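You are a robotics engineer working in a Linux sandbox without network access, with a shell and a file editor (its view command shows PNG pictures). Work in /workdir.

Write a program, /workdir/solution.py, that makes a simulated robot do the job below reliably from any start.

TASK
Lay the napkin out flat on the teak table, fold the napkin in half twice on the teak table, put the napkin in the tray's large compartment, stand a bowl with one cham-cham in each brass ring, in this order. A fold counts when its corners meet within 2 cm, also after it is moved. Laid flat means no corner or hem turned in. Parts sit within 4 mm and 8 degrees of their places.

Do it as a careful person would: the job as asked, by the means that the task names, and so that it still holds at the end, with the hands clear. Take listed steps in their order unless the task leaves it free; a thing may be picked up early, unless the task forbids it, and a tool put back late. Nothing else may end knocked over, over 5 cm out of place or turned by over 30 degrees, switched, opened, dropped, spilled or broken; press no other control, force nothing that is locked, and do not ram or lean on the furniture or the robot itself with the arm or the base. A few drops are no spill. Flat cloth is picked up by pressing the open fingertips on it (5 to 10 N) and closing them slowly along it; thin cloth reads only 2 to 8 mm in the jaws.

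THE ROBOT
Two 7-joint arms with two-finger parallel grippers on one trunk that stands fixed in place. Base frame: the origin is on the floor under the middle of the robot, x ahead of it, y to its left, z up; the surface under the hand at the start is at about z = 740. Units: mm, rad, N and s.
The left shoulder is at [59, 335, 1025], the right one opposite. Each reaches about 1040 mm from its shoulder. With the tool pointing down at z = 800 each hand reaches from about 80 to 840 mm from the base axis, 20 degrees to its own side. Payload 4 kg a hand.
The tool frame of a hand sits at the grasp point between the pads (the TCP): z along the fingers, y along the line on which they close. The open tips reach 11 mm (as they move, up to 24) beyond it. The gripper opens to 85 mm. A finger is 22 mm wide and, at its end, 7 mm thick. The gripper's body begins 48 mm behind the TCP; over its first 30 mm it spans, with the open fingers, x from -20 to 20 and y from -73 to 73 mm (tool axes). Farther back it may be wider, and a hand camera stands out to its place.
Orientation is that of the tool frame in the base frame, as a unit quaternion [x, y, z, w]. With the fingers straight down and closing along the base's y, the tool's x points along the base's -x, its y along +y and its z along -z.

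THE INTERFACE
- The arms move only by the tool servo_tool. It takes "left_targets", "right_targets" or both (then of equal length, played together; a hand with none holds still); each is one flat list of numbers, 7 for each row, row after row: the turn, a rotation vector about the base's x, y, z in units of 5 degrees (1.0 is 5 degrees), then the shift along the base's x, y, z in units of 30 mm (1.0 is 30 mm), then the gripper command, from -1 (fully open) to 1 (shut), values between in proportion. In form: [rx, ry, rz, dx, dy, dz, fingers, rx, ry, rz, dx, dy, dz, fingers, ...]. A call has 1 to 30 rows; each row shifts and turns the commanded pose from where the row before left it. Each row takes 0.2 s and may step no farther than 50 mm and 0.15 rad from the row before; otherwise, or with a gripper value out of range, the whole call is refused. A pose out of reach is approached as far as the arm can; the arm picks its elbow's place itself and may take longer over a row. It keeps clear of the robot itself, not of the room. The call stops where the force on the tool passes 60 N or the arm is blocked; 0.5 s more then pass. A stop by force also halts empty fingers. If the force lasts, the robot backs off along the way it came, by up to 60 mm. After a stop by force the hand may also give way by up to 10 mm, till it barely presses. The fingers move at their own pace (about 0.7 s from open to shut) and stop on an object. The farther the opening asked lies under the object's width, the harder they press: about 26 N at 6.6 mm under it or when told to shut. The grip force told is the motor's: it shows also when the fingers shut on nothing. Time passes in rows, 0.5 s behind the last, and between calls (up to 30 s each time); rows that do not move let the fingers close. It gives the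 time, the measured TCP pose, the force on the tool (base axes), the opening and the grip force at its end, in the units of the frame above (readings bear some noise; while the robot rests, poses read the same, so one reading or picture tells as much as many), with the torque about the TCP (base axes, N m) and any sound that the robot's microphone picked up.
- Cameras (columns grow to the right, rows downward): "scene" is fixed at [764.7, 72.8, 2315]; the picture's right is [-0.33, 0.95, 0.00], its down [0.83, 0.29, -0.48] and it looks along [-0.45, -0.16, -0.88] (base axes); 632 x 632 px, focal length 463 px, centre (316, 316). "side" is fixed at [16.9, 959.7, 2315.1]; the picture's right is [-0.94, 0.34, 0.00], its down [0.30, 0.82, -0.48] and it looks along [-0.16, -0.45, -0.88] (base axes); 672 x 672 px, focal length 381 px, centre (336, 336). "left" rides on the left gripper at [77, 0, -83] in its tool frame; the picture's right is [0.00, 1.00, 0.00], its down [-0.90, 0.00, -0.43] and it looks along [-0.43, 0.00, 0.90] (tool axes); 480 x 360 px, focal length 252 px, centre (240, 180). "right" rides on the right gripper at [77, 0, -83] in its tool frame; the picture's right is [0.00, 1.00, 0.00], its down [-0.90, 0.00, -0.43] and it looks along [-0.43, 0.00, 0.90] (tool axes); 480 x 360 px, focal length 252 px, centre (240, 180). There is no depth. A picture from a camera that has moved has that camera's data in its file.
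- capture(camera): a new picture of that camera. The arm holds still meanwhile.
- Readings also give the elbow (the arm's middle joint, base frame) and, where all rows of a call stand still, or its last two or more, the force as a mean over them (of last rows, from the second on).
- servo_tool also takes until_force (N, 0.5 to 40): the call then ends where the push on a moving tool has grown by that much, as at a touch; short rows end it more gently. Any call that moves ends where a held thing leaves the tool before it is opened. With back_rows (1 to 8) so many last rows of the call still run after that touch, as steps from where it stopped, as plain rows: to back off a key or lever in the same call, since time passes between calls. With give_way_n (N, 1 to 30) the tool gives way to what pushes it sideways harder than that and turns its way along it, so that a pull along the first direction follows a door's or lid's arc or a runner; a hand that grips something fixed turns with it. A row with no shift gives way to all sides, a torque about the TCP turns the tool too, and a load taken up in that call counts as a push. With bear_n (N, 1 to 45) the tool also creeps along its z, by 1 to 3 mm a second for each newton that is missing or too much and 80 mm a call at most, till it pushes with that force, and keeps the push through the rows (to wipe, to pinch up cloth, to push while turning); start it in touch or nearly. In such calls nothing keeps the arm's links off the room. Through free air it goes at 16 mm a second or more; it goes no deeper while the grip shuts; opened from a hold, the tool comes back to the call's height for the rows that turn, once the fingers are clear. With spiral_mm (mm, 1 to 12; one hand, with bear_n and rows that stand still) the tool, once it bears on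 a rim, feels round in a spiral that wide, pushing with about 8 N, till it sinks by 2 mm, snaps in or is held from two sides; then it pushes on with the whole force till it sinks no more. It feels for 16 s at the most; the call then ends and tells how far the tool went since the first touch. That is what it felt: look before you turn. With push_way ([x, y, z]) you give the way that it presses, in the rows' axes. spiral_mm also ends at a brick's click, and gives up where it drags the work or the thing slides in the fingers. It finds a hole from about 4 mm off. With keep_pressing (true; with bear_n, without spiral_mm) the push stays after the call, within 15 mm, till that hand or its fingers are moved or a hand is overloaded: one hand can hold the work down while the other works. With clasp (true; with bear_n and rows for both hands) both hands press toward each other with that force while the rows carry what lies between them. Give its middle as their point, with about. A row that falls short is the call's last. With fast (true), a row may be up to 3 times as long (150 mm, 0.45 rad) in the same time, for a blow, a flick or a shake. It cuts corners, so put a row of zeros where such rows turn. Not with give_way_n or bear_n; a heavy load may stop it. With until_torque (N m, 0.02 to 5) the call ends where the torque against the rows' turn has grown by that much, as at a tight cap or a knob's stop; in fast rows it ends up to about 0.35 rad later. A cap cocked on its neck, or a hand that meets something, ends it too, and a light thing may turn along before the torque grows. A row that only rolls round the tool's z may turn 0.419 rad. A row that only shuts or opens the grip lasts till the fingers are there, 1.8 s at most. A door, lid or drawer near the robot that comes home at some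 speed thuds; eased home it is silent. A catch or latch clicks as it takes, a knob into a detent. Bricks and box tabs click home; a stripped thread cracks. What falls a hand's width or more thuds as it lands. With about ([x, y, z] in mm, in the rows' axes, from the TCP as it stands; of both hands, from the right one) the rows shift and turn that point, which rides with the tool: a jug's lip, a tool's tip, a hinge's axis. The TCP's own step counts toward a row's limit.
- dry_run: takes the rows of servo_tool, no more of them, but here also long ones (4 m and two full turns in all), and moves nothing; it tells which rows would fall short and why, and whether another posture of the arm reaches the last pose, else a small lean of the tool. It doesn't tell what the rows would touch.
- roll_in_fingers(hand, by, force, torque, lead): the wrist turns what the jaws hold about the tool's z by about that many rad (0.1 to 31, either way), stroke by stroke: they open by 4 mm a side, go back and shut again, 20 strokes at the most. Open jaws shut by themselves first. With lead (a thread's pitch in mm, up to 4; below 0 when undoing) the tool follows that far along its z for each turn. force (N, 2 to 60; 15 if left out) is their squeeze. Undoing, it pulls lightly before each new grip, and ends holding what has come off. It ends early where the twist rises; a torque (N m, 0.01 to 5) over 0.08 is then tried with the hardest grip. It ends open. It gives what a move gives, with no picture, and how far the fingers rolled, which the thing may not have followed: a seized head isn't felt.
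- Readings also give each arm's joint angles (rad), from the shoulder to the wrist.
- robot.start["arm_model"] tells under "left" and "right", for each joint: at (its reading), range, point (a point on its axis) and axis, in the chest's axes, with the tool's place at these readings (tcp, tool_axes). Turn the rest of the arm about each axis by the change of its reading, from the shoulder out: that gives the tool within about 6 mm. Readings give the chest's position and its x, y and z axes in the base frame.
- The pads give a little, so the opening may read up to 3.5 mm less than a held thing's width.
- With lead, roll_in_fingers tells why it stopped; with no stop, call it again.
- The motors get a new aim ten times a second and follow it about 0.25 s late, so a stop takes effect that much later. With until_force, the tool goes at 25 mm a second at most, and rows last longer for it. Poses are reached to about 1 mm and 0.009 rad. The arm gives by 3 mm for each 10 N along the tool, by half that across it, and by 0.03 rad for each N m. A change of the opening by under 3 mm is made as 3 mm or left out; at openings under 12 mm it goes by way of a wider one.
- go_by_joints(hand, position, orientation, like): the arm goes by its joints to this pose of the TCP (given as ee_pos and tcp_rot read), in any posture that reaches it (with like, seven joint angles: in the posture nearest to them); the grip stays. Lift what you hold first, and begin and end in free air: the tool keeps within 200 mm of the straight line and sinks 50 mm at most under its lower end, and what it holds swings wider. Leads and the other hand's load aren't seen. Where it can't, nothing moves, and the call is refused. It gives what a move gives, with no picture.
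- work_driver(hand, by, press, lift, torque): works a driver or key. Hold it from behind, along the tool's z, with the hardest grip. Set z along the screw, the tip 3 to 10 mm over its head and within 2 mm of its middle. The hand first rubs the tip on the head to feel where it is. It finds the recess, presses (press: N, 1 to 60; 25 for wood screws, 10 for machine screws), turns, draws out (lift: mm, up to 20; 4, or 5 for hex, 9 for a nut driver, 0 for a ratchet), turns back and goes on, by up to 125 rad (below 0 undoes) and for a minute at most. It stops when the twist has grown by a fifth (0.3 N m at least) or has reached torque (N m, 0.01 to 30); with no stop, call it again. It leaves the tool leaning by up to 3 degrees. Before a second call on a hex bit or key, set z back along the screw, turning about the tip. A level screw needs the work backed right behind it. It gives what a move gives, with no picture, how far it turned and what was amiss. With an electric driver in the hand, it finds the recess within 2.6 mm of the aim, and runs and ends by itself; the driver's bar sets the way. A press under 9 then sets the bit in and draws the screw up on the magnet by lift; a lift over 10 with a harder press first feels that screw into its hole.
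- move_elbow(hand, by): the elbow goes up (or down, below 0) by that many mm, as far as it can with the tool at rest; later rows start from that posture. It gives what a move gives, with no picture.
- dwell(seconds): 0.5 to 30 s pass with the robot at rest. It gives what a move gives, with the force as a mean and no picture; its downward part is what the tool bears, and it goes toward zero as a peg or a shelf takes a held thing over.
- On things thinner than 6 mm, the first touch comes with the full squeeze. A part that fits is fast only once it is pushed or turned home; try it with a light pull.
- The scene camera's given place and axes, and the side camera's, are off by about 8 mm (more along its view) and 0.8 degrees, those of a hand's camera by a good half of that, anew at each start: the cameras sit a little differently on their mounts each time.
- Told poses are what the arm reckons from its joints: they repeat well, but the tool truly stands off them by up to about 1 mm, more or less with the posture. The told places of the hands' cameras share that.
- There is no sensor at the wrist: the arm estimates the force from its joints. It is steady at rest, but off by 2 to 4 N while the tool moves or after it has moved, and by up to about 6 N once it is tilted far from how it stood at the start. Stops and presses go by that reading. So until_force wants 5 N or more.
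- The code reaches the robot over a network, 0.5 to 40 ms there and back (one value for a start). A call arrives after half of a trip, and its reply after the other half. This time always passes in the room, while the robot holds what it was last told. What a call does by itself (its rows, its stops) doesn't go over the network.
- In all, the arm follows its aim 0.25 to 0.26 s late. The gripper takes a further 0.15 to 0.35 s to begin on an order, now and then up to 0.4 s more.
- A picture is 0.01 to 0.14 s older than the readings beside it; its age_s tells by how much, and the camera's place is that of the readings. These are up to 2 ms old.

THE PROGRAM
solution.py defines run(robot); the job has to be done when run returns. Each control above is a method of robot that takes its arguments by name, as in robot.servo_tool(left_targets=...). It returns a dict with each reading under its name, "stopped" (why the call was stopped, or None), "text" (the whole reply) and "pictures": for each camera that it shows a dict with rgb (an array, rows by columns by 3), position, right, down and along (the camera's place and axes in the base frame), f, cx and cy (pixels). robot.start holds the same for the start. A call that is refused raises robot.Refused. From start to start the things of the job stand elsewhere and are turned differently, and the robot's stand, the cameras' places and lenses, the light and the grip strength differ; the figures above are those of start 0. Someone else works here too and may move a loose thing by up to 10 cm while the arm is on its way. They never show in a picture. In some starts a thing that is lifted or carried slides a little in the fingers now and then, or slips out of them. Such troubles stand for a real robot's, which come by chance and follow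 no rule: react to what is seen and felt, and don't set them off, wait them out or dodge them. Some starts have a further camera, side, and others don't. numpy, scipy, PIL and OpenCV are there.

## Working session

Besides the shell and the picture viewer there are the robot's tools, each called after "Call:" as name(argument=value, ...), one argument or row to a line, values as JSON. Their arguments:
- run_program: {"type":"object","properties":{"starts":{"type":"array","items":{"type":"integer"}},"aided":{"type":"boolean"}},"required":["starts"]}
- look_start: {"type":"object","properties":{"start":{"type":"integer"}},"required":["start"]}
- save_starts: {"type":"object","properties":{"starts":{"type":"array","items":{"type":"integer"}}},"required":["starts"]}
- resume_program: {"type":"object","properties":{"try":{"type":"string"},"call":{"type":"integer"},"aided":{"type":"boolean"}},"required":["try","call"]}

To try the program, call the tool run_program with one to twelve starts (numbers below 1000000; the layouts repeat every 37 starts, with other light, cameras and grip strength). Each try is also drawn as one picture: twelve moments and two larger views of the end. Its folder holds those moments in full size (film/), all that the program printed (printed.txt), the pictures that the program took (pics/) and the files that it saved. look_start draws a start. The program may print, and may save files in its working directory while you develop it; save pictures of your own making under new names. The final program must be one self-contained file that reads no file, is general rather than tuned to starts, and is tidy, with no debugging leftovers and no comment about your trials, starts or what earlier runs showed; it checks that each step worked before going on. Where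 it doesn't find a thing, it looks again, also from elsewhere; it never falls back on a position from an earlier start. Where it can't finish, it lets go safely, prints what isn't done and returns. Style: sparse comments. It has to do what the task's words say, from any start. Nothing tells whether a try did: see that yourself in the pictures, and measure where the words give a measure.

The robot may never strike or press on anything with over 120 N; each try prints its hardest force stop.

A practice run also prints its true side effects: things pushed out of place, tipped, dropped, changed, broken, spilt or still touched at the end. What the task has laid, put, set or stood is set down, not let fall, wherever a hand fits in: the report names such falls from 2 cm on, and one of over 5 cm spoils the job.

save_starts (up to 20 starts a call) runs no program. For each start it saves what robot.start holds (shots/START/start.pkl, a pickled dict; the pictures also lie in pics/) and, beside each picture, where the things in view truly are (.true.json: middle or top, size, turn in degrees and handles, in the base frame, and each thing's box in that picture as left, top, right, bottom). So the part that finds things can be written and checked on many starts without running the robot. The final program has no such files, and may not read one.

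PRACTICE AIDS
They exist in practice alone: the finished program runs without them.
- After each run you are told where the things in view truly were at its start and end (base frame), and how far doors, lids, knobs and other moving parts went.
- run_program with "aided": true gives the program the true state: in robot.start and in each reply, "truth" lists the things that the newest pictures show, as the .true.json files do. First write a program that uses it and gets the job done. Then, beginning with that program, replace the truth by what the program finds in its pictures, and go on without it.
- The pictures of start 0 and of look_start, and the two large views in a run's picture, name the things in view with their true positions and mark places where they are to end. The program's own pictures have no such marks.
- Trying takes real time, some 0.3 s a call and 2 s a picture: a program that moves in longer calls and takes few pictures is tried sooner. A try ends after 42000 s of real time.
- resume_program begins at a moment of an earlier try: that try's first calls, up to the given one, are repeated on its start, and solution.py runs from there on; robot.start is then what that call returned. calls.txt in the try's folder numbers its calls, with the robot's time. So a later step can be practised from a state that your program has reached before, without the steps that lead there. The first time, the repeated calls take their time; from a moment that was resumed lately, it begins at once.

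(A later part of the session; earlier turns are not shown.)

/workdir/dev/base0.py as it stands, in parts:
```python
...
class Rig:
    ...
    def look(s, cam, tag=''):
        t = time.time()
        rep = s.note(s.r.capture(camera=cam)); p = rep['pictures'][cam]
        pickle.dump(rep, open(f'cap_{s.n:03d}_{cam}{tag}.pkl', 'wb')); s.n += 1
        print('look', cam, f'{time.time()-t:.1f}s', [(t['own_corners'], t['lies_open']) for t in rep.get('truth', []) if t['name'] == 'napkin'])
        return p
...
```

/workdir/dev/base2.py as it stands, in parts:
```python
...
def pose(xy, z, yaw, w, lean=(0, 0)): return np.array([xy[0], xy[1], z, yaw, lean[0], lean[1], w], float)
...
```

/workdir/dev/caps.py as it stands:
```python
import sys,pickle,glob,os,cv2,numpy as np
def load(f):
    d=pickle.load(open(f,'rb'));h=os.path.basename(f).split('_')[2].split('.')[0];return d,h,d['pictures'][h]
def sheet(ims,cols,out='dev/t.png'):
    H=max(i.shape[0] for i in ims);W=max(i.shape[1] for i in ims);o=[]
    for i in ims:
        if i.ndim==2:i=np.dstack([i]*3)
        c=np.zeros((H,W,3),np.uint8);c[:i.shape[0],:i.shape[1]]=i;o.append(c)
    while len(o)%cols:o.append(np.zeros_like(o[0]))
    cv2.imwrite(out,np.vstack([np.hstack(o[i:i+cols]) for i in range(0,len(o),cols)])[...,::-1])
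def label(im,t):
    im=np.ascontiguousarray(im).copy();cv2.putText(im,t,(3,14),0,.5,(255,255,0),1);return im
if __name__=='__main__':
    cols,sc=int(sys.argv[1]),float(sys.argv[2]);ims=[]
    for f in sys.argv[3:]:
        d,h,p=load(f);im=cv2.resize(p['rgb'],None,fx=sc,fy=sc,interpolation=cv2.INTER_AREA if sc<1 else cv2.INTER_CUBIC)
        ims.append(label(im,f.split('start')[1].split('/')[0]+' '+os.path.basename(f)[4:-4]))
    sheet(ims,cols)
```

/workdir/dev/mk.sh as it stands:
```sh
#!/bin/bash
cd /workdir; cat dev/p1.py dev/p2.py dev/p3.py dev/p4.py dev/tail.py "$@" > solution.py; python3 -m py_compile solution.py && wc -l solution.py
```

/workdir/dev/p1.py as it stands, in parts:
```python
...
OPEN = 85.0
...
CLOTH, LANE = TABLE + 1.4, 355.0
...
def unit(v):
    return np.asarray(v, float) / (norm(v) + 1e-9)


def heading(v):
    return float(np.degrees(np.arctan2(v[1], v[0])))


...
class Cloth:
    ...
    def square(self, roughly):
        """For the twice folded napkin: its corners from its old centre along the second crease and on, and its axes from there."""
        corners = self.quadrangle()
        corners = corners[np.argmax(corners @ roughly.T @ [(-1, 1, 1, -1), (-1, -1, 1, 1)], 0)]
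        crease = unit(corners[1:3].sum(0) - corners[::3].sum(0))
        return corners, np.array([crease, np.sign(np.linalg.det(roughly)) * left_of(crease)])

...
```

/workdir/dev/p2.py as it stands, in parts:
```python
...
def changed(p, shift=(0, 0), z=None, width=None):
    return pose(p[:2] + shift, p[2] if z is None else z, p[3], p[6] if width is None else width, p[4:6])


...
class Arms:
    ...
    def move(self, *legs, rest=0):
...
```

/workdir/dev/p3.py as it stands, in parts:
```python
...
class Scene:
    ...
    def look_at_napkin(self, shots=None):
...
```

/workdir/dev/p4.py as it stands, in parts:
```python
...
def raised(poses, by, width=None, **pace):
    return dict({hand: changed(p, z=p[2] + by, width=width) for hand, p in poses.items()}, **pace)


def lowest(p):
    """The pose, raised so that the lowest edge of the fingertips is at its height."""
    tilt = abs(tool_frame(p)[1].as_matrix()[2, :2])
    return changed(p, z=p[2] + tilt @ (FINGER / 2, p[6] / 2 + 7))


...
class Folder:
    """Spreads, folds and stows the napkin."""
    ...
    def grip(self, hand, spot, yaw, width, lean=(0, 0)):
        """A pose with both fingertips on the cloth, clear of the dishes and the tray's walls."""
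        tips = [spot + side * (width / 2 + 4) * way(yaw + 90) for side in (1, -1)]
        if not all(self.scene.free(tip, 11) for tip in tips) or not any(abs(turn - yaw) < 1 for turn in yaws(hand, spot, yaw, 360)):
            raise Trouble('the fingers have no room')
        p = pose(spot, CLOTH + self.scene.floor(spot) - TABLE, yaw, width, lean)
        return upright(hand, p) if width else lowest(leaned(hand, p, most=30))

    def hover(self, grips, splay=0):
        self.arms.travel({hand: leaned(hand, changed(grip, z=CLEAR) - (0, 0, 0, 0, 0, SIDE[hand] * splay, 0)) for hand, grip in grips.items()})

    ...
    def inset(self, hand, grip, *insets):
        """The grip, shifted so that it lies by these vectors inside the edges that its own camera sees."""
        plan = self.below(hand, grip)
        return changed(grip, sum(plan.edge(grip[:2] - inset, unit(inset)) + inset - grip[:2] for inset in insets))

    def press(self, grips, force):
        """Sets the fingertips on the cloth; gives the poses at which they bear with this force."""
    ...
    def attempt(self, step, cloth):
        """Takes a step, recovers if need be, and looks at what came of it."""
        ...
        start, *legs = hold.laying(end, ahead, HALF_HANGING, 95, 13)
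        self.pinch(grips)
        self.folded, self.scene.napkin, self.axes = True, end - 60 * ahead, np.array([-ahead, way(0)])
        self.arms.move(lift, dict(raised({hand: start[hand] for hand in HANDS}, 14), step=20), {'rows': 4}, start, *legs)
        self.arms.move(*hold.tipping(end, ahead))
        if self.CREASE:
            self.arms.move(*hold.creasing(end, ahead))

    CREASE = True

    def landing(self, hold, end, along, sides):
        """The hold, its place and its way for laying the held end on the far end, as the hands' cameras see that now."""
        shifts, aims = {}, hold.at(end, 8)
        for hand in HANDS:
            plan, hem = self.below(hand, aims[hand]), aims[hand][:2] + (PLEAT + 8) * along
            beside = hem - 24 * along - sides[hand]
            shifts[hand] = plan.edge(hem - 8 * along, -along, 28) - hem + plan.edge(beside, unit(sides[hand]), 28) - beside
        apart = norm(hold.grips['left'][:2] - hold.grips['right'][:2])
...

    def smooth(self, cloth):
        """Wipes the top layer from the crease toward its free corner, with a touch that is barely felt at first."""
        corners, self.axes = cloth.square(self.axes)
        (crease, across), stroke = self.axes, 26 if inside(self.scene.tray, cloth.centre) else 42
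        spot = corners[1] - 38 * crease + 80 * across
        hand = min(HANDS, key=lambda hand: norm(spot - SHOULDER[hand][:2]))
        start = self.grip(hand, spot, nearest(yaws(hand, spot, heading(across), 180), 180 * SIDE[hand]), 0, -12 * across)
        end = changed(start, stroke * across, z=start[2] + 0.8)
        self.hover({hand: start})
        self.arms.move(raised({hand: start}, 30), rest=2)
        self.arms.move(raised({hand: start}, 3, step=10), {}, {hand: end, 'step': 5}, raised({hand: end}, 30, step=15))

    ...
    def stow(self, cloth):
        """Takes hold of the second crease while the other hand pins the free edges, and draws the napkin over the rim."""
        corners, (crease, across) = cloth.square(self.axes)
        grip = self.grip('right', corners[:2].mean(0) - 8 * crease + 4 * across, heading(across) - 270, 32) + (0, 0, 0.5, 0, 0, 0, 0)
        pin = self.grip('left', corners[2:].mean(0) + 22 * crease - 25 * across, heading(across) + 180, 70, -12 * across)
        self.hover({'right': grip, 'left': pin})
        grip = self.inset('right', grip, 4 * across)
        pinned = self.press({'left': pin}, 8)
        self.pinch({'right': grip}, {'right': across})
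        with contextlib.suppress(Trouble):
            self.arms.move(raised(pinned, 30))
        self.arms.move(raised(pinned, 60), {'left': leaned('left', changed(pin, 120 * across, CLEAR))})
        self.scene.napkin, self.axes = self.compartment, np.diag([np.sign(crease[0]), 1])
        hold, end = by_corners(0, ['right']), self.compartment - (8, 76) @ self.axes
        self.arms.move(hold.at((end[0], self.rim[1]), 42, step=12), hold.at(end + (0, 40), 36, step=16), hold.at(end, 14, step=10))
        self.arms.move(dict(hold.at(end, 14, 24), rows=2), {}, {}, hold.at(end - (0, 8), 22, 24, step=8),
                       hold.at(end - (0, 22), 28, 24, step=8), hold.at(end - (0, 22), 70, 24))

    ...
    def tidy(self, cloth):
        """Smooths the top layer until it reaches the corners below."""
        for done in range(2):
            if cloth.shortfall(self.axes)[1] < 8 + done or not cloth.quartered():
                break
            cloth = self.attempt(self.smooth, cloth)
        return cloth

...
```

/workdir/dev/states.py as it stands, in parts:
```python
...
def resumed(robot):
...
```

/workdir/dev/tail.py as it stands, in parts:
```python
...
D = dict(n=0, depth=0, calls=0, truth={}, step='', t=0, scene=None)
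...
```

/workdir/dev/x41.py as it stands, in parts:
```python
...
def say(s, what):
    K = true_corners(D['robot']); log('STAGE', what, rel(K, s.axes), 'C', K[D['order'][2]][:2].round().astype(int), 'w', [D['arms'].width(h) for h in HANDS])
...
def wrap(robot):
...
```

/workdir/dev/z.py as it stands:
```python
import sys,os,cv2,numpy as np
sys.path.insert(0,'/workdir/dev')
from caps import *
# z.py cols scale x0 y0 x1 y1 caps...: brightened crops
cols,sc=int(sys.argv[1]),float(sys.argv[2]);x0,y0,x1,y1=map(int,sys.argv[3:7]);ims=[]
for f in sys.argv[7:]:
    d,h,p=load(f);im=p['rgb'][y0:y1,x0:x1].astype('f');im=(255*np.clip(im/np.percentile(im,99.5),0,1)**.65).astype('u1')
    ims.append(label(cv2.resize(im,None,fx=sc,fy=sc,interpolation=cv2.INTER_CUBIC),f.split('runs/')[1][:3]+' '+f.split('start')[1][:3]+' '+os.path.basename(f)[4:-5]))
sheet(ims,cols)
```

View /workdir/dev/t.png

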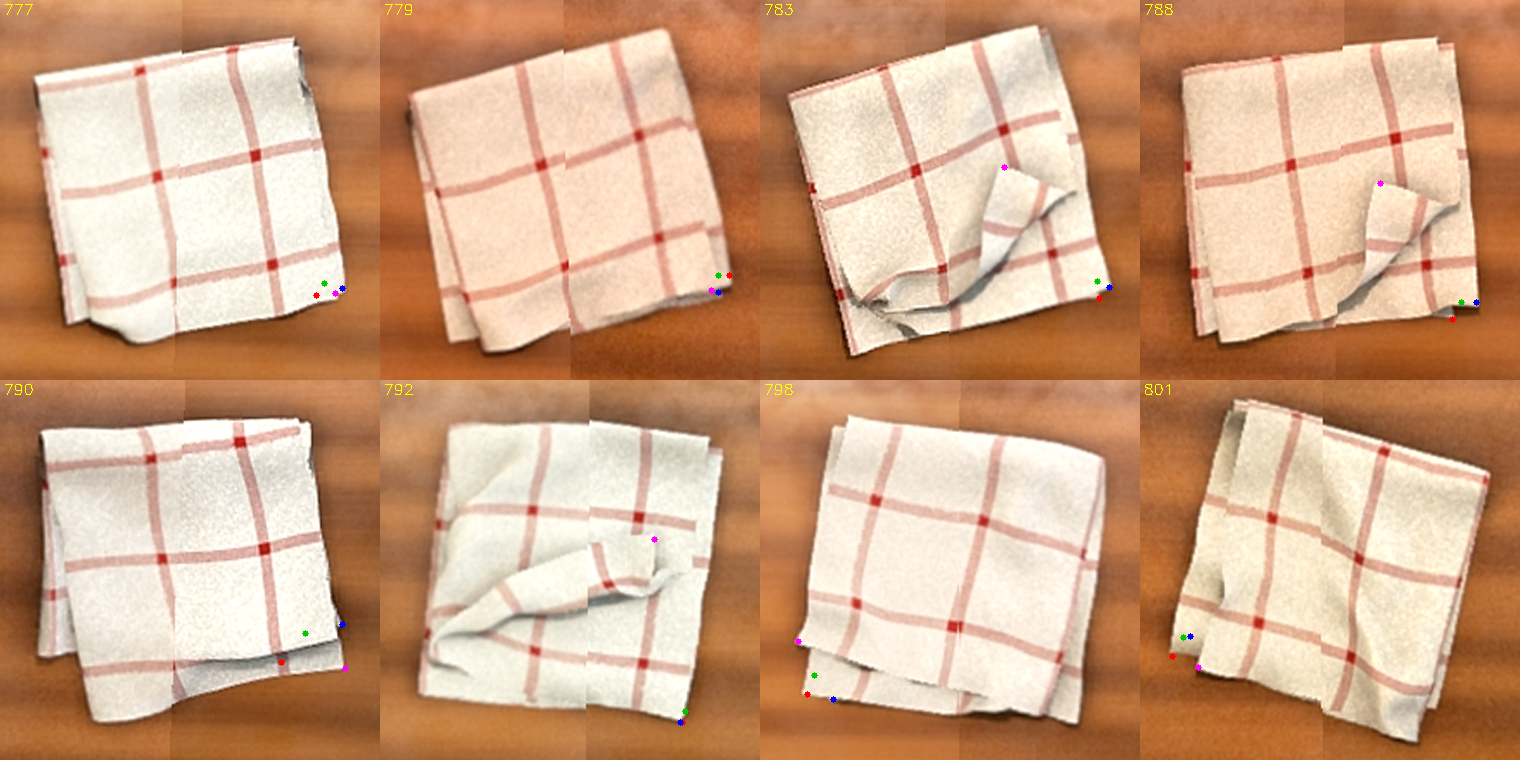

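```bash
cd /workdir; L=""; for s in 783 788 792 777; do L="$L $(ls runs/095_start$s/cap_*left_fold_second.pkl | tail -5)"; done; python3 dev/z.py 5 0.85 60 20 420 300 $L; grep -n -A75 '> fold_second' runs/095_start788/log.txt | grep -v cap_ | cut -c1-200 | sed -n 12,60p
```

```text
89-  #57 servo 109.5 l [ 488.7 -119.5  767.2] F[-2.7 -1.1  6.7] w6.5/17.7 r [ 495.6 -224.9  766.3] F[-1.7  0.2  5.2] w6.8/13.5  
90-  #58 servo 110.6 l [ 488.5 -119.4  767.3] F[-1.9 -1.4  5.2] w6.5/17.3 r [ 495.7 -225.   766.7] F[-1.2  0.1  3.9] w6.5/11.9  
91-  #59 servo 112.1 l [ 493.6 -119.1  771.5] F[-0.7 -3.1  2.2] w4.1/25.0 r [ 500.4 -224.3  772.5] F[-1.1 -0.1  2.7] w3.6/25.5  
92-  #60 servo 113.0 l [ 501.9 -118.   787.1] F[ 0.9 -3.8 -0.7] w3.2/25.4 r [ 508.  -224.6  787.5] F[ 0.   0.7 -0.9] w2.7/25.9  
95- #63 servo 116.4 l [ 600.8 -115.8  824.4] F[ 0.1 -5.1  0. ] w3.2/25.8 r [ 607.5 -222.6  824.3] F[ 0.8  1.  -0.6] w2.7/25.4  
98- STAGE aim [-1.  2.] 0.2 max 145  A [ -14 -120] B [   0 -121] D [-7 12] z [59 59  1  1] C [720 -91] w [3.2, 2.7]
99- #67 servo 118.8 l [ 645.  -111.3  774.3] F[-2.  -3.4 -0.7] w3.2/26.1 r [ 652.7 -219.6  774.5] F[-0.2  2.8 -0.1] w2.7/26.1  
100- STAGE placed max 90  A [-10 -75] B [  3 -76] D [-6 13] z [9 9 1 1] C [719 -92] w [3.2, 2.7]
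101- #69 servo 123.0 l [ 687.1 -108.5  825. ] F[-0.3 -1.2 -0.8] w30.4/0.0 r [ 697.9 -220.   821.1] F[-0.3 -0.9 -0.6] w29.9/0.0  
102- STAGE freed max 88  A [-13 -75] B [  4 -71] D [-6 13] z [5 6 1 1] C [719 -92] w [30.4, 29.9]
105- #73 servo 124.9 l [ 599.9 -121.   822.6] F[-1.9 -3.4 -2.3] w13.9/0.0 r [ 607.3 -230.3  822.9] F[ 1.1 -1.2 -1.5] w13.9/0.1  
106- #74 servo 126.0 l [ 599.8 -121.1  798.4] F[-1.7  0.1 -1.8] w13.9/0.1 r [ 607.4 -230.1  799.2] F[ 0.6 -1.5 -0.9] w13.9/0.0  
107- #75 servo 127.5 l [ 600.2 -121.1  771. ] F[-1.2 -2.  -0.4] w13.9/0.1 r [ 607.3 -229.3  770.2] F[-0.4 -1.  -0.2] w13.9/0.0  
108- #76 servo 130.8 l [ 644.1 -121.1  758.8] F[-2.1 -0.8  1.8] w85.2/0.4 r [ 652.  -227.5  758.3] F[ 0.  -0.9  0.6] w85.2/0.2  
109- #77 servo 131.8 l [ 644.6 -121.1  798.5] F[-0.1 -0.9  0. ] w85.2/0.1 r [ 652.  -227.5  797.3] F[ 1.3 -0.9 -0.5] w84.8/0.1  
110- STAGE ploughed max 107  A [-31 -91] B [  2 -60] D [-6 13] z [4 8 1 1] C [715 -92] w [85.2, 84.8]
113- #81 servo 133.4 l [ 635.5 -120.   822. ] F[ 1.8  0.2 -1.2] w13.6/0.1 r [ 642.5 -228.6  821.3] F[-0.6 -1.2 -1.3] w13.9/0.0  
114- #82 servo 134.5 l [ 635.3 -119.7  798. ] F[-0.7 -1.7 -1.8] w13.6/0.0 r [ 642.4 -228.7  798.1] F[-0.1 -1.6 -1.9] w13.9/0.1  
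115- #83 servo 136.0 l [ 635.5 -121.3  770.3] F[-1.8  0.9  0.1] w13.6/0.0 r [ 642.5 -228.3  769.9] F[ 0.1 -1.6 -0.6] w13.9/0.0  
116- #84 servo 139.2 l [ 677.4 -119.3  758.7] F[ 1.1 -1.6  1.4] w85.2/0.1 r [ 684.  -227.4  756.2] F[ 0.8 -1.9 -0.7] w85.2/0.3  
117- #85 servo 140.1 l [ 677.1 -119.7  797.9] F[-2.9  0.4  1.5] w85.2/0.0 r [ 684.6 -227.   796. ] F[ 0.3 -1.  -1.4] w85.2/0.1  
118- STAGE ploughed max 98  A [-35 -83] B [ 7 -3] D [-5 10] z [ 4 17  1  1] C [719 -93] w [85.2, 85.2]
121- #89 servo 141.7 l [ 659.8 -120.6  821.8] F[ 0.4 -1.4  0.2] w13.9/0.0 r [ 666.9 -228.2  820.8] F[ 0.9 -1.6 -1.9] w13.9/0.1  
122- #90 servo 142.9 l [ 659.4 -119.9  797. ] F[0.5 1.7 0.3] w13.9/0.0 r [ 667.5 -228.5  797.2] F[ 1.8 -1.1 -0.9] w13.9/0.0  
123- #91 servo 144.4 l [ 660.  -120.7  770.3] F[ 0.1 -0.8  0.6] w13.6/0.1 r [ 666.7 -227.8  768.9] F[-0.4 -0.3 -1.6] w13.9/0.0  
124- #92 servo 148.3 l [ 699.2 -117.3  758.2] F[-1.  -0.8  1.9] w85.2/0.1 r [ 706.5 -226.2  755. ] F[ 0.8 -1.5  0.4] w85.2/0.1  
125- #93 servo 150.0 l [ 700.4 -117.7  798.2] F[-2.7 -0.4  0.2] w85.2/0.0 r [ 706.  -226.4  794.2] F[ 0.5 -1.2 -1.4] w85.2/0.0  
126- STAGE ploughed max 91  A [-47 -69] B [9 0] D [-5 10] z [18 15  1  1] C [724 -93] w [85.2, 85.2]
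129-> look_at_napkin
130- #97 servo 151.1 l [ 699.3 -117.1  850.7] F[-2.2 -0.4  0.3] w85.2/0.1 r [ 706.1 -226.4  850.9] F[ 0.6 -0.8 -1.1] w85.2/0.2  
131- #98 servo 156.6 l [651.3  -9.7 985.7] F[-0.7 -1.5 -0.1] w85.2/0.0 r [ 648.8 -322.4  985.9] F[-0.4 -0.4 -1.6] w85.2/0.2  
134-= cloth [ 658.8 -170.2] area 0.273 True flat False rect [163.2 169.6] quad [[588, -255], [748, -247], [728, -81], [569, -97]] [([588, -255], 0.9, 0.07), ([739, -246], 0.57, 0.31), ([722, -83], 0.6
135-= TRUE [[734, -98, 741], [724, -93, 741], [724, -84, 755], [655, -140, 758]] 0.26 764.0 meet [11, 17, 89, 91, 22, 85]
136-RESULT second max 91  A [-38 -74] B [9 1] D [-6  9] z [18 15  1  1] short [0 0] rect [163 170] v 7
137-> align
138- #101 servo 161.7 l [ 299.5  620.8 1040.9] F[-0.2 -1.8  0. ] w85.2/0.0 r [ 657.4 -169.7  856.1] F[ 0.6 -1.1 -1.5] w71.2/0.0  
139- #102 servo 163.0 r [ 657.4 -170.7  784.3] F[ 0.1 -1.3 -1. ] w71.2/0.1  
140- #103 servo 165.1 r [ 659.4 -168.7  759.1] F[0.1 0.5 5. ] w67.7/2.2  
141- #104 servo 169.2 r [ 636.8 -172.   759.3] F[ 0.7 -0.7  3.4] w67.7/1.3  
142- #105 servo 170.9 r [ 635.4 -173.2  788.4] F[ 0.4 -1.7 -0.4] w70.0/0.1  
143-> look_at_napkin
144- #106 servo 171.8 l [ 299.7  619.9 1041. ] F[ 0.2 -1.7  0.7] w85.2/0.2 r [ 635.2 -173.3  857. ] F[ 0.8 -2.3 -1.9] w70.0/0.0  
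145- #107 servo 176.3 l [636.4 -17.  985.1] F[-1.4  0.3  1.8] w85.2/0.0 r [ 635.  -329.1  985.2] F[ 0.5 -0.8 -0.1] w84.0/0.2  
148-= cloth [ 638.2 -172.2] area 0.272 True flat False rect [161.3 169.4] quad [[552, -247], [712, -256], [728, -99], [559, -89]] [([555, -243], 0.72, 0.05), ([714, -254], 0.98, -0.04), ([728, -105], 
149-= TRUE [[577, -88, 741], [571, -97, 741], [561, -96, 756], [610, -173, 748]] 0.26 760.0 meet [11, 18, 92, 91, 23, 86]
150-RESULT align max 92  A [-43 -74] B [10  0] D [-5  9] z [ 8 16  1  1] short [0 2] rect [161 169] v 87
151-> stow
```

View /workdir/dev/t.png

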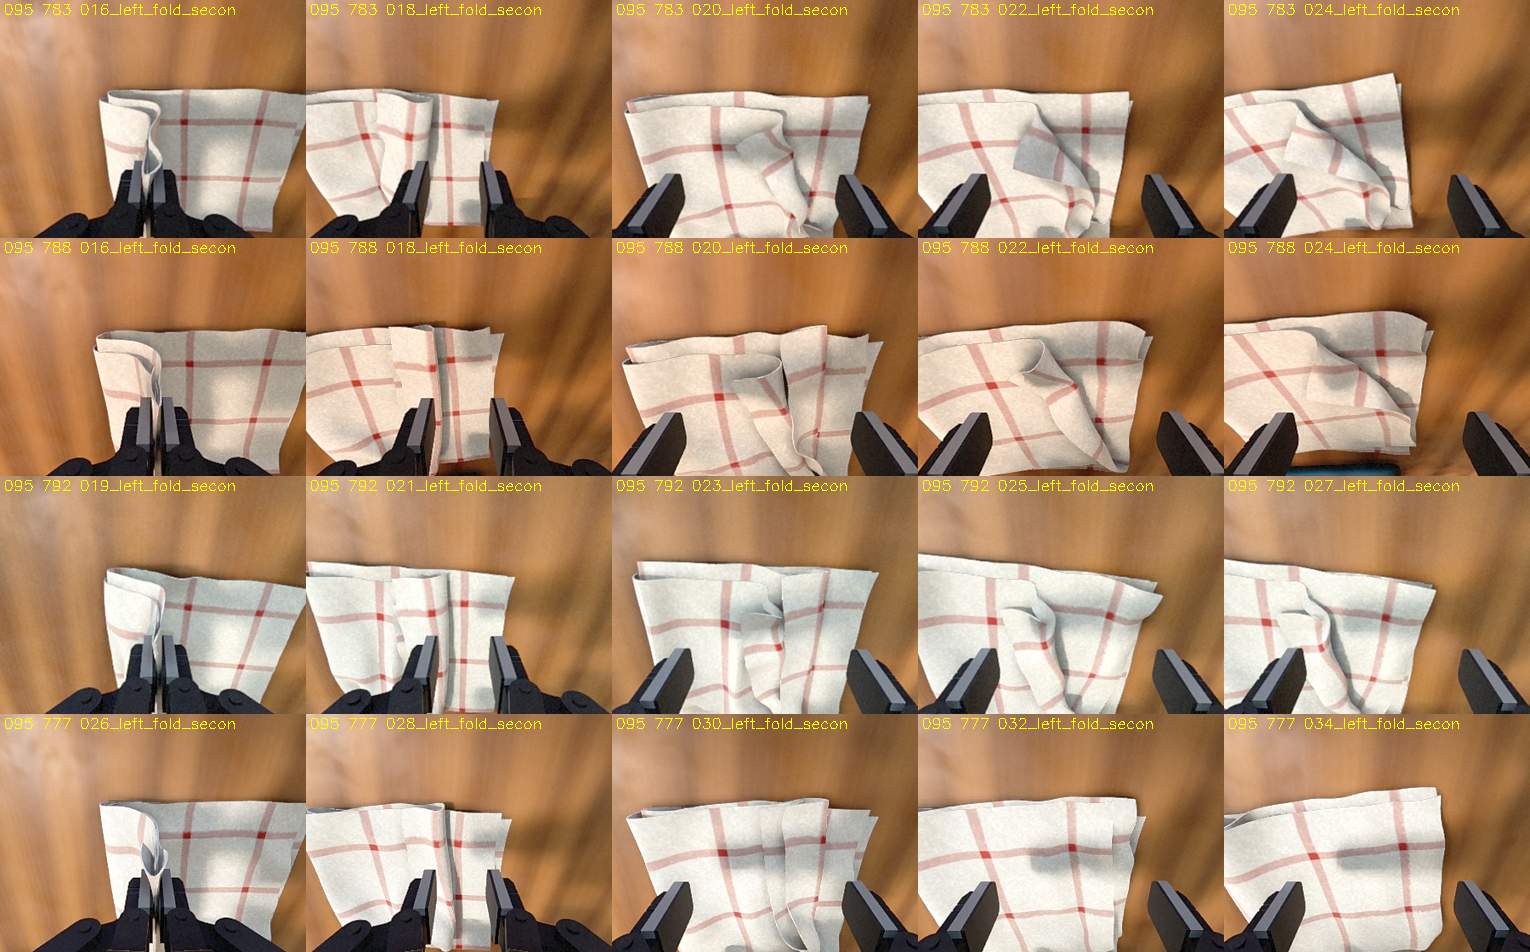

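```bash
cd /workdir; for s in 788 790 783 777 792 798; do echo == $s; awk '/> stow/{f=1} f' runs/095_start$s/log.txt | grep -v cap_ | cut -c1-175 | sed -n 3,16p | grep -vE 'cloth \[|TRUE|look_at'; done; python3 dev/z.py 6 0.7 60 20 420 300 $(for s in 788 790 783 777 792 798 779 801; do ls runs/095_start$s/cap_*right_stow.pkl | head -2; done)
```

```text
== 788
 > inset right [ 640.2 -247.8  741.9 -183.3    0.     0.    32. ] [0.2 4. ]
 = [ 640.2 -247.   741.9 -183.3    0.     0.    32. ]
 #112 servo 183.6 l [ 619.9 -114.1  785.6] F[-0.8 -0.9  2. ] w69.2/0.0  
 #113 servo 185.2 l [ 621.7 -114.6  760.5] F[-2.1 -0.8  5.5] w69.5/0.6  
 > pinch {'right': array([ 640.2, -247. ,  741.9, -183.3,    0. ,    0. ,   32. ])} {'right': array([0.1, 1. ])}
  #114 servo 186.5 r [ 640.4 -247.   791.2] F[ 0.2 -1.5  0.3] w32.0/0.1  
  #115 servo 188.1 r [ 640.2 -246.9  765. ] F[ 0.3 -2.1  3.1] w32.0/0.4  
  #116 servo 190.0 r [ 642.3 -232.1  766.3] F[-0.8 -2.3  6.1] w0.0/2.2  
  #117 servo 191.0 r [ 641.1 -230.8  770. ] F[ 0.2 -0.4 -0.8] w0.0/0.1  
  TROUBLE the fingers do not hold the cloth
 TROUBLE the fingers do not hold the cloth
> put_back
> let_go
#118 servo 192.7 l [ 620.8 -114.7  756.8] F[-2.   0.7  3.9] w82.5/0.3  
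== 790
 > inset right [ 637.5  155.4  744.2 -181.4   12.    -0.3   32. ] [0.1 4. ]
 = [ 637.5  153.9  744.2 -181.4   12.    -0.3   32. ]
 #137 servo 249.9 l [622.3 285.7 785.2] F[0.3 0.7 1. ] w71.4/0.0  
 #138 servo 252.0 l [623.8 285.8 759.3] F[ 0.6 -0.8  4.8] w69.9/1.2  
 > pinch {'right': array([ 637.5,  153.9,  744.2, -181.4,   12. ,   -0.3,   32. ])} {'right': array([0., 1.])}
  #139 servo 253.3 r [632.5 153.6 792.4] F[ 0.7 -0.4  0.9] w31.5/0.0  
  #140 servo 254.8 r [633.  154.3 766.9] F[ 0.6 -0.9  4. ] w31.9/0.1  
  #141 servo 256.7 r [633.6 169.6 767.5] F[ 0.7 -2.8  4.9] w0.0/6.4  
  #142 servo 257.7 r [633.2 170.  772.1] F[ 0.2 -1.1 -1.7] w0.0/6.1  
  TROUBLE the fingers do not hold the cloth
 TROUBLE the fingers do not hold the cloth
> put_back
> let_go
#143 servo 259.2 l [623.5 284.6 756.7] F[-0.2 -1.5  0.7] w82.5/0.0  
== 783
 > inset right [ 584.4 -290.4  741.9 -181.8    0.     0.    32. ] [0.1 4. ]
 = [ 584.4 -291.4  741.9 -181.8    0.     0.    32. ]
 #116 servo 187.9 l [ 564.1 -160.8  785.2] F[ 0.  -0.6 -1. ] w69.1/0.1  
 #117 servo 189.5 l [ 565.1 -161.9  760.5] F[-1.1  0.8  2.7] w69.4/0.9  
 > pinch {'right': array([ 584.4, -291.4,  741.9, -181.8,    0. ,    0. ,   32. ])} {'right': array([0., 1.])}
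  #118 servo 190.8 r [ 584.1 -291.6  790.4] F[-0.9 -1.   0.3] w32.0/0.0  
  #119 servo 192.3 r [ 584.7 -291.2  765.4] F[0.2 0.1 5.5] w32.0/0.1  
  #120 servo 194.3 r [ 586.3 -276.3  766.3] F[-0.5 -2.8  6.1] w0.0/1.6  
  #121 servo 195.2 r [ 584.6 -275.6  770.9] F[-1.1 -0.8  0.3] w0.0/0.0  
  TROUBLE the fingers do not hold the cloth
 TROUBLE the fingers do not hold the cloth
> put_back
> let_go
#122 servo 197.5 l [ 564.7 -161.7  757.1] F[-1.7  0.6  0.8] w81.6/0.2  
== 777
 > inset right [ 591.  -189.7  741.9 -182.2    0.     0.    32. ] [0.2 4. ]
 = [ 590.9 -192.5  741.9 -182.2    0.     0.    32. ]
 #213 servo 382.9 l [576.1 -61.9 785.2] F[-0.9  0.8  0.1] w72.1/0.1  
 #214 servo 384.9 l [577.  -62.1 760.8] F[-0.7  0.1  6.1] w69.6/1.8  
 > pinch {'right': array([ 590.9, -192.5,  741.9, -182.2,    0. ,    0. ,   32. ])} {'right': array([0., 1.])}
  #215 servo 386.2 r [ 590.9 -192.7  791.1] F[-1.6  0.3  0.1] w31.1/0.1  
  #216 servo 387.7 r [ 591.5 -192.3  765.7] F[-2.6 -1.7  6.1] w31.1/0.8  
  #217 servo 389.6 r [ 593.4 -176.9  766.7] F[ 0.4 -1.9  5.8] w2.8/44.8  
  #218 servo 390.5 r [ 591.7 -176.5  770.8] F[-0.3 -1.  -0.2] w2.8/45.1  
  #219 servo 391.5 r [ 592.  -176.2  788.3] F[ 0.1 -1.9  0.4] w2.8/44.6  
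 STAGE stow held max 17  A [9 2] B [9 5] D [-7  6] z [4 3 1 0] C [524 -48] w [69.6, 2.8]
 #222 servo 392.2 l [575.9 -61.6 786.9] F[ 0.   1.  -0.2] w68.9/0.1  
 #223 servo 393.5 l [580.9  58.8 857.3] F[ 0.  -0.2 -0.2] w68.9/0.1  
 #224 servo 398.2 r [ 594.  -422.6  778.5] F[-0.4  0.   0.9] w2.8/44.8  
== 792
 > inset right [ 537.4 -197.3  741.9 -183.5    0.     0.    32. ] [0.2 4. ]
 = [ 537.4 -198.1  741.9 -183.5    0.     0.    32. ]
 #123 servo 195.7 l [517.4 -60.8 785.1] F[-0.5 -0.7 -0.9] w69.3/0.1  
 #124 servo 197.2 l [518.3 -60.4 760.3] F[1.4 1.2 4.3] w69.6/1.9  
 > pinch {'right': array([ 537.4, -198.1,  741.9, -183.5,    0. ,    0. ,   32. ])} {'right': array([0.1, 1. ])}
  #125 servo 198.6 r [ 537.5 -197.5  790.9] F[0.6 1.1 1. ] w31.5/0.1  
  #126 servo 200.1 r [ 537.6 -198.1  765.8] F[-1.3 -1.   7. ] w32.1/0.2  
  #127 servo 202.1 r [ 539.4 -183.7  766.8] F[ 0.9 -0.9  7.2] w2.4/4.7  
  #128 servo 203.0 r [ 538.  -182.2  771.3] F[-0.4  0.5  0.8] w2.1/4.0  
  #129 servo 203.9 r [ 537.7 -182.2  789.1] F[ 2.4 -1.4  1.3] w2.1/4.4  
 STAGE stow held max 110  A [ -22 -102] B [-3  6] D [-1  6] z [10  1  1  0] C [467 -41] w [69.6, 2.1]
 #132 servo 204.7 l [517.4 -60.4 785.7] F[ 0.  -0.8 -0.2] w69.3/0.0  
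 #133 servo 206.8 l [524.7  58.2 855.3] F[ 2.2 -0.6 -0.8] w69.3/0.0  
 #134 servo 211.4 r [ 544.2 -427.3  779.3] F[0.3 0.4 1.8] w2.1/3.8  
== 798
 > inset right [ 487.1 -377.9  741.9 -174.1    0.     0.    32. ] [-0.4  4. ]
 = [ 487.1 -377.4  741.9 -174.1    0.     0.    32. ]
 #142 servo 264.1 l [ 503.9 -242.8  785.3] F[-0.4 -1.  -1. ] w72.0/0.0  
 #143 servo 266.1 l [ 503.8 -244.1  760.8] F[-2.7 -0.8  4.8] w69.7/2.1  
 > pinch {'right': array([ 487.1, -377.4,  741.9, -174.1,    0. ,    0. ,   32. ])} {'right': array([-0.1,  1. ])}
  #144 servo 267.4 r [ 487.6 -377.5  791. ] F[ 0.4  0.7 -1.5] w31.2/0.0  
  #145 servo 268.9 r [ 488.3 -377.5  765.5] F[1.6 1.  6.1] w31.7/0.2  
  #146 servo 270.8 r [ 486.9 -362.7  766.1] F[-0.4 -3.2  6. ] w1.6/39.8  
  #147 servo 271.7 r [ 485.4 -361.9  770.8] F[-0.6  0.9 -1.7] w1.6/39.7  
  #148 servo 272.6 r [ 485.3 -361.2  788.2] F[-0.9  1.3 -2.8] w1.6/39.9  
 STAGE stow held max 17  A [4 8] B [ 2 16] D [-12  11] z [4 0 1 0] C [ 555 -234] w [69.7, 1.6]
 #151 servo 273.4 l [ 504.1 -243.1  786.5] F[-1.  -1.  -0.9] w68.9/0.1  
 #152 servo 274.9 l [ 490.7 -123.9  856.7] F[-0.4 -0.7 -1.3] w68.9/0.0  
 #153 servo 279.8 r [ 475.5 -629.   779. ] F[0.2 0.7 0.5] w1.6/39.5  ls: cannot access 'runs/095_start788/cap_*right_stow.pkl': No such file or directory
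ls: cannot access 'runs/095_start790/cap_*right_stow.pkl': No such file or directory
```

View /workdir/dev/t.png

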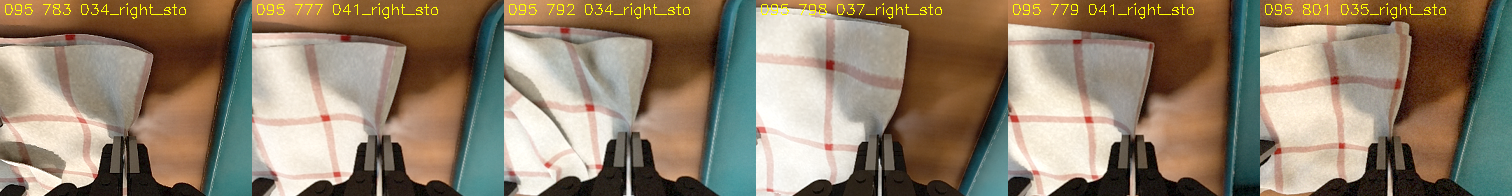

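```bash
cd /workdir; cp dev/p4.py dev/p4_095.py; python3 - <<'E'
s=open('dev/p4.py').read()
s=s.replace('''    def smooth(self, cloth):''','''    def comb(self, cloth, strokes):
        """Pins the second crease with one hand and strokes the top layer away from it with the other."""
        corners, axes = cloth.square(self.axes)
        middle, across = corners[:2].mean(0), axes[1]
        pin = self.grip('right', middle + (8, 13) @ axes, heading(across) - 180, OPEN, 26 * across)
        lines = []
        for start, end, height in strokes:
            start, end = middle + start @ axes, middle + end @ axes
            ahead = unit(end - start)
            lines.append([changed(p, z=p[2] + height) for p in
                          (self.grip('left', spot, heading(across) + 90, 0, -12 * across) for spot in (start, end))])
        self.hover({'right': pin, 'left': changed(lines[0][0], 60 * across)})
        pinned = self.press({'right': pin}, 8)
        for start, end in lines:
            self.arms.move(raised({'left': start}, 35), rest=2)
            self.arms.move(raised({'left': start}, 0, step=10), {}, {'left': end, 'step': 8}, raised({'left': end}, 35, step=15))
            self.combed()
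        with contextlib.suppress(Trouble):
            self.arms.move(raised(pinned, 30))

    def combed(self):
        pass

    def smooth(self, cloth):''')
s=s.replace("heading(across) - 270, 32) + (0, 0, 0.5, 0, 0, 0, 0)","heading(across) - 270, 32)\n        grip = lowest(pose(grip, CLOTH, grip[3], 32, grip[4:6] + 4 * across))")
open('dev/p4.py','w').write(s)
E
cat > dev/x43.py <<'E'
def trial(robot):
    scene, folder = resumed(robot)
    wrap(robot)
    def combed(s):
        say(s, 'combed'); s.arms.look('left')
    Folder.combed = combed
    cloth = scene.look_at_napkin()
    folder.axes = cloth.square(folder.axes)[1]
    say(folder, 'before')
    D['step'] = 'comb'
    folder.comb(cloth, [((15, 46), (80, 160), 3.5), ((55, 46), (70, 160), 3.5), ((15, 46), (80, 160), 2.5), ((-20, 46), (-70, 160), 3.5)])
    cloth = scene.look_at_napkin()
    cloth = folder.tidy(folder.attempt(folder.stow, cloth))
E
ls runs/095_start788/state*; python3 dev/emb.py runs/095_start788/state_109_stow.pkl; dev/mk.sh dev/states.py dev/x41.py dev/x43.py
```

```text
runs/095_start788/state_109_stow.pkl
runs/095_start788/state_123_stow.pkl
runs/095_start788/state_137_stow.pkl
runs/095_start788/state_14_spread.pkl
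runs/095_start788/state_34_fold_first.pkl
runs/095_start788/state_49_fold_second.pkl
1710 solution.py
```

```bash
cd /workdir; sed -i "s/heading(across) - 180, OPEN, 26 \* across/heading(across) - 360, OPEN, 26 * across/" dev/p4.py; dev/mk.sh dev/states.py dev/x41.py dev/x43.py
```

```text
1710 solution.py
```

Call:
resume_program(
  try="095_start788",
  call=109,
  aided=true,
)

```text
start 788: the program ran to its end; ended at 248 s after 42 calls; force stops 0; side effects: none; picture: runs/096_start788/film.png
truly, at the start (base frame, mm): napkin middle [628.0, -114.0, 765.0], its own corners [[734.0, -132.0, 741.0], [714.0, -39.0, 741.0], [588.0, -22.0, 742.0], [547.0, -219.0, 741.0]], 29% lying open; teak table top [683.0, -92.0, 740.0], turned 90.0 degrees; tray's large compartment top [634.0, -400.0, 744.0], turned 90.0 degrees; steel katori bowl middle [517.0, 344.0, 754.0], turned -40.0 degrees; coconut cham-cham middle [727.0, 205.0, 755.0], turned -154.0 degrees; steel katori bowl middle [482.0, 144.0, 754.0], turned -150.0 degrees; coconut cham-cham middle [751.0, 156.0, 755.0], turned -154.0 degrees; sweets plate middle [739.0, 181.0, 748.0], turned 116.0 degrees; teal tray middle [583.0, -400.0, 749.0], turned -90.0 degrees; large brass crown middle [605.0, 505.0, 747.0], turned -90.0 degrees; chrome bezel middle [715.0, 472.0, 743.0], turned -90.0 degrees
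truly, at the end (base frame, mm): napkin middle [631.0, -173.0, 742.0], its own corners [[565.0, -95.0, 741.0], [561.0, -101.0, 741.0], [550.0, -98.0, 749.0], [560.0, -116.0, 766.0]], 26% lying open; teak table top [683.0, -92.0, 740.0], turned 90.0 degrees; tray's large compartment top [634.0, -400.0, 744.0], turned 90.0 degrees; steel katori bowl middle [517.0, 344.0, 754.0], turned -40.0 degrees; coconut cham-cham middle [727.0, 205.0, 755.0], turned -154.0 degrees; steel katori bowl middle [482.0, 144.0, 754.0], turned -150.0 degrees; coconut cham-cham middle [751.0, 156.0, 755.0], turned -154.0 degrees; teal tray middle [583.0, -400.0, 749.0], turned -90.0 degrees; sweets plate middle [739.0, 181.0, 748.0], turned 116.0 degrees
Trying again: the fingers do not hold the cloth
```

```bash
cd /workdir; d=runs/096_start788; grep -hE 'STAGE|RESULT|TROUB|Error|servo' $d/log.txt | sed 's/^ *//' | cut -c1-160; python3 dev/z.py 4 1 60 20 420 300 $d/cap_*left_comb.pkl
```

```text
#1 servo 177.3 l [639.3 -16.2 985.9] F[-1.5 -2.   0.1] w85.2/0.1 r [ 638.3 -328.8  985.2] F[ 0.9 -0.3 -0.3] w84.0/0.1  
STAGE before max 92  A [-43 -74] B [10  0] D [-5  9] z [ 8 16  1  1] C [571 -97] w [85.2, 84.0]
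#5 servo 183.5 l [ 622.3 -138.8  862.5] F[-1.  -1.   1.5] w0.0/21.2 r [ 626.  -242.3  850.7] F[-0.1  0.1 -0.4] w84.0/0.2  
#6 servo 185.0 r [ 624.9 -242.7  781.9] F[ 0.7 -0.3  0.1] w84.0/0.1  
#7 servo 186.5 r [ 626.3 -242.6  756.8] F[-1.1 -0.6  5.3] w84.8/1.8  
#8 servo 187.9 l [ 618.9 -198.4  805.7] F[-3.  -0.6  1.7] w0.0/20.9  
#9 servo 193.4 l [561.1 -82.5 805.3] F[-0.3 -0.4 -0.2] w0.0/20.7  
STAGE combed max 46  A [-17 -33] B [10  3] D [-5  7] z [19 10  1  1] C [ 566 -101] w [0.0, 84.8]
#12 servo 195.1 l [ 578.9 -197.7  805.3] F[-1.8 -0.3  1.2] w0.0/20.7  
#13 servo 200.2 l [571.9 -83.4 805.3] F[-1.8 -1.7  1.1] w0.0/20.7  
STAGE combed max 26  A [ 7 -5] B [11  3] D [-5  7] z [21  8  1  1] C [ 565 -100] w [0.0, 84.3]
#16 servo 202.0 l [ 619.9 -199.   804.7] F[-3.1  0.7  0.5] w0.0/20.7  
#17 servo 207.5 l [560.5 -83.2 804.7] F[-1.1 -0.9 -0.1] w0.0/21.5  
STAGE combed max 27  A [ 9 -7] B [10  3] D [-5  6] z [20  7  1  1] C [ 562 -101] w [0.0, 84.8]
#20 servo 209.3 l [ 651.1 -200.4  806.6] F[-2.2 -1.7  0.3] w0.0/21.0  
#21 servo 214.7 l [709.9 -88.4 806.2] F[-1.3  0.6 -0.7] w0.0/20.8  
STAGE combed max 25  A [ 4 -6] B [10  2] D [-5  6] z [21  9  1  1] C [ 562 -101] w [0.0, 84.8]
#24 servo 215.5 r [ 624.8 -242.   782.2] F[ 1.   0.7 -2.1] w84.0/0.1  
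#25 servo 217.3 l [707.9 -88.5 863.2] F[-2.7 -2.   1.1] w0.0/21.0 r [ 625.2 -242.8  849.9] F[ 0.3  0.2 -1.5] w84.0/0.1  
#26 servo 222.8 l [638.2 -15.7 985.4] F[ 0.4 -0.8  0.5] w85.2/0.1 r [ 637.8 -328.7  985. ] F[ 0.2 -1.9 -0.7] w84.0/0.1  
#29 servo 228.6 l [ 613.8 -117.   855.5] F[-2.4 -2.1  1.6] w71.2/0.1 r [ 639.7 -253.2  862.4] F[ 0.4 -0.6 -1.5] w32.0/0.1  
#31 servo 230.0 l [ 613.  -117.1  785.4] F[-1.8 -0.9  2.8] w71.2/0.2  
#32 servo 232.1 l [ 613.9 -117.9  760.8] F[-1.6 -1.2  3.3] w69.5/1.3  
#33 servo 233.4 r [ 639.5 -250.6  792.3] F[ 0.3 -2.  -1.1] w32.0/0.0  
#34 servo 234.9 r [ 639.4 -250.2  764.5] F[ 0.5 -1.2  0.7] w32.0/0.0  
#35 servo 236.9 r [ 640.8 -236.   766.7] F[ 0.2 -3.2  5.4] w0.0/2.0  
#36 servo 237.8 r [ 639.8 -234.9  771.1] F[ 0.7 -1.6 -1.1] w0.0/0.1  
TROUBLE the fingers do not hold the cloth
TROUBLE the fingers do not hold the cloth
#37 servo 240.2 l [ 613.3 -118.1  756.9] F[-1.8 -1.8  3. ] w82.5/0.0  
#38 servo 242.0 r [ 639.8 -234.9  772.9] F[ 0.9 -1.7 -0.8] w34.0/0.0  
#39 servo 243.1 l [ 613.  -118.9  853.3] F[-4.7 -1.8  1.1] w81.9/0.1 r [ 639.1 -234.3  864.3] F[ 0.4 -0.7 -1.2] w34.0/0.1  
#40 servo 248.3 l [633.6 -16.9 984.4] F[-1.3 -0.9  1.5] w85.2/0.0 r [ 633.1 -331.   985. ] F[-0.2 -0.3 -1.6] w83.1/0.1  
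RESULT stow max 33  A [  1 -15] B [11  3] D [-4  6] z [26  9  1  1] short [5 7] rect [162 170] v 89
```

View /workdir/dev/t.png

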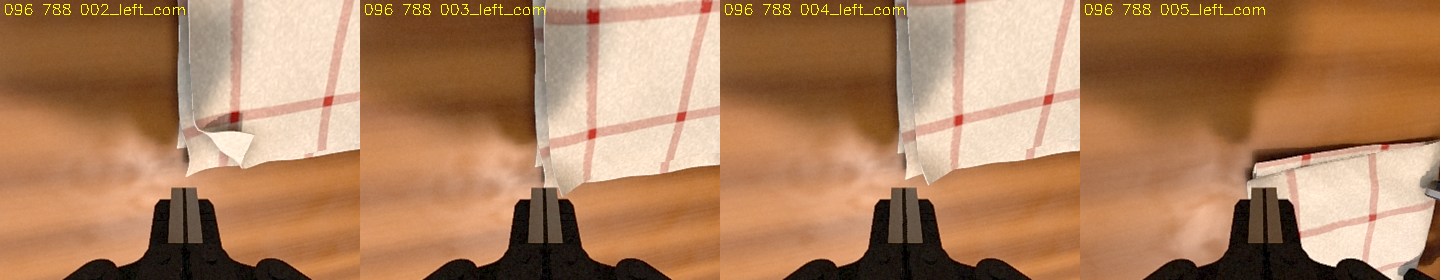

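```bash
cd /workdir; python3 - <<'E'
s=open('dev/p4.py').read()
a=s.index("        grip = self.grip('right', corners[:2].mean(0) - 8 * crease"); b=s.index("        pin = self.grip('left', corners[2:]")
s=s[:a]+"        grip = self.grip('right', corners[:2].mean(0) - 8 * crease + self.DEEP * across, heading(across) - 270, self.WIDE)\n"+s[b:]
s=s.replace("self.inset('right', grip, 4 * across)","self.inset('right', grip, self.DEEP * across)").replace("    CREASE = True\n","    CREASE, DEEP, WIDE = True, 10, 42\n")
open('dev/p4.py','w').write(s)
E
cat > dev/x43.py <<'E'
def trial(robot):
    scene, folder = resumed(robot)
    wrap(robot)
    s, arms = folder, folder.arms
    cloth = scene.look_at_napkin()
    corners, s.axes = cloth.square(folder.axes); across = s.axes[1]
    say(folder, 'before')
    D['step'] = 'comb'
    for back, rows in ((12, 2), (12, 25), (20, 25), (6, 25)):
        spot = corners[2] - (14, back + 4) @ s.axes
        p = s.grip('left', spot, heading(across) + 90, 0)
        s.hover({'left': changed(p, -30 * across)})
        arms.move(raised({'left': changed(p, -30 * across)}, 8), raised({'left': p}, 6, step=8), raised({'left': p}, -2, step=4), rest=rows)
        say(s, 'pressing')
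        arms.move(raised({'left': p}, 40, step=12), rest=3)
        say(s, 'pressed %d %d' % (back, rows)); arms.look('left')
    cloth = scene.look_at_napkin()
    cloth = folder.attempt(folder.stow, cloth)
E
dev/mk.sh dev/states.py dev/x41.py dev/x43.py; python3 - <<'E'
import pickle,glob
print(glob.glob('/workdir/runs/096_start788/state*'))
E
tail -5 runs/096_start788/calls.txt | cut -c1-100; grep -n "" runs/096_start788/calls.txt | head -3 | cut -c1-100
```

```text
1714 solution.py
['/workdir/runs/096_start788/state_28_stow.pkl']
147 242.0 s servo_tool
148 243.1 s servo_tool
149 248.3 s servo_tool
150 248.3 s capture
151 248.3 s capture
1:1 3.5 s servo_tool
2:2 3.5 s capture
3:3 3.6 s capture
```

```bash
cd /workdir; python3 dev/emb.py runs/096_start788/state_28_stow.pkl; dev/mk.sh dev/states.py dev/x41.py dev/x43.py; sed -n 134,139p runs/096_start788/calls.txt
```

```text
1714 solution.py
134 217.3 s servo_tool
135 222.8 s servo_tool
136 222.9 s capture
137 222.9 s capture
138 228.6 s servo_tool
139 228.6 s capture
```

Call:
resume_program(
  try="096_start788",
  call=137,
  aided=true,
)

```text
start 788: the program ran to its end; ended at 306 s after 57 calls; force stops 0; side effects: none; picture: runs/097_start788/film.png
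truly, at the start (base frame, mm): napkin middle [628.0, -114.0, 765.0], its own corners [[734.0, -132.0, 741.0], [714.0, -39.0, 741.0], [588.0, -22.0, 742.0], [547.0, -219.0, 741.0]], 29% lying open; teak table top [683.0, -92.0, 740.0], turned 90.0 degrees; tray's large compartment top [634.0, -400.0, 744.0], turned 90.0 degrees; steel katori bowl middle [517.0, 344.0, 754.0], turned -40.0 degrees; coconut cham-cham middle [727.0, 205.0, 755.0], turned -154.0 degrees; steel katori bowl middle [482.0, 144.0, 754.0], turned -150.0 degrees; coconut cham-cham middle [751.0, 156.0, 755.0], turned -154.0 degrees; sweets plate middle [739.0, 181.0, 748.0], turned 116.0 degrees; teal tray middle [583.0, -400.0, 749.0], turned -90.0 degrees; large brass crown middle [605.0, 505.0, 747.0], turned -90.0 degrees; chrome bezel middle [715.0, 472.0, 743.0], turned -90.0 degrees
truly, at the end (base frame, mm): napkin middle [641.0, -403.0, 748.0], its own corners [[582.0, -316.0, 745.0], [580.0, -319.0, 745.0], [573.0, -314.0, 749.0], [569.0, -350.0, 764.0]], 27% lying open; teak table top [683.0, -92.0, 740.0], turned 90.0 degrees; tray's large compartment top [634.0, -400.0, 744.0], turned 90.0 degrees; steel katori bowl middle [517.0, 344.0, 754.0], turned -40.0 degrees; coconut cham-cham middle [727.0, 205.0, 755.0], turned -154.0 degrees; steel katori bowl middle [482.0, 144.0, 754.0], turned -150.0 degrees; coconut cham-cham middle [751.0, 156.0, 755.0], turned -154.0 degrees; teal tray middle [583.0, -400.0, 749.0], turned -90.0 degrees
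```

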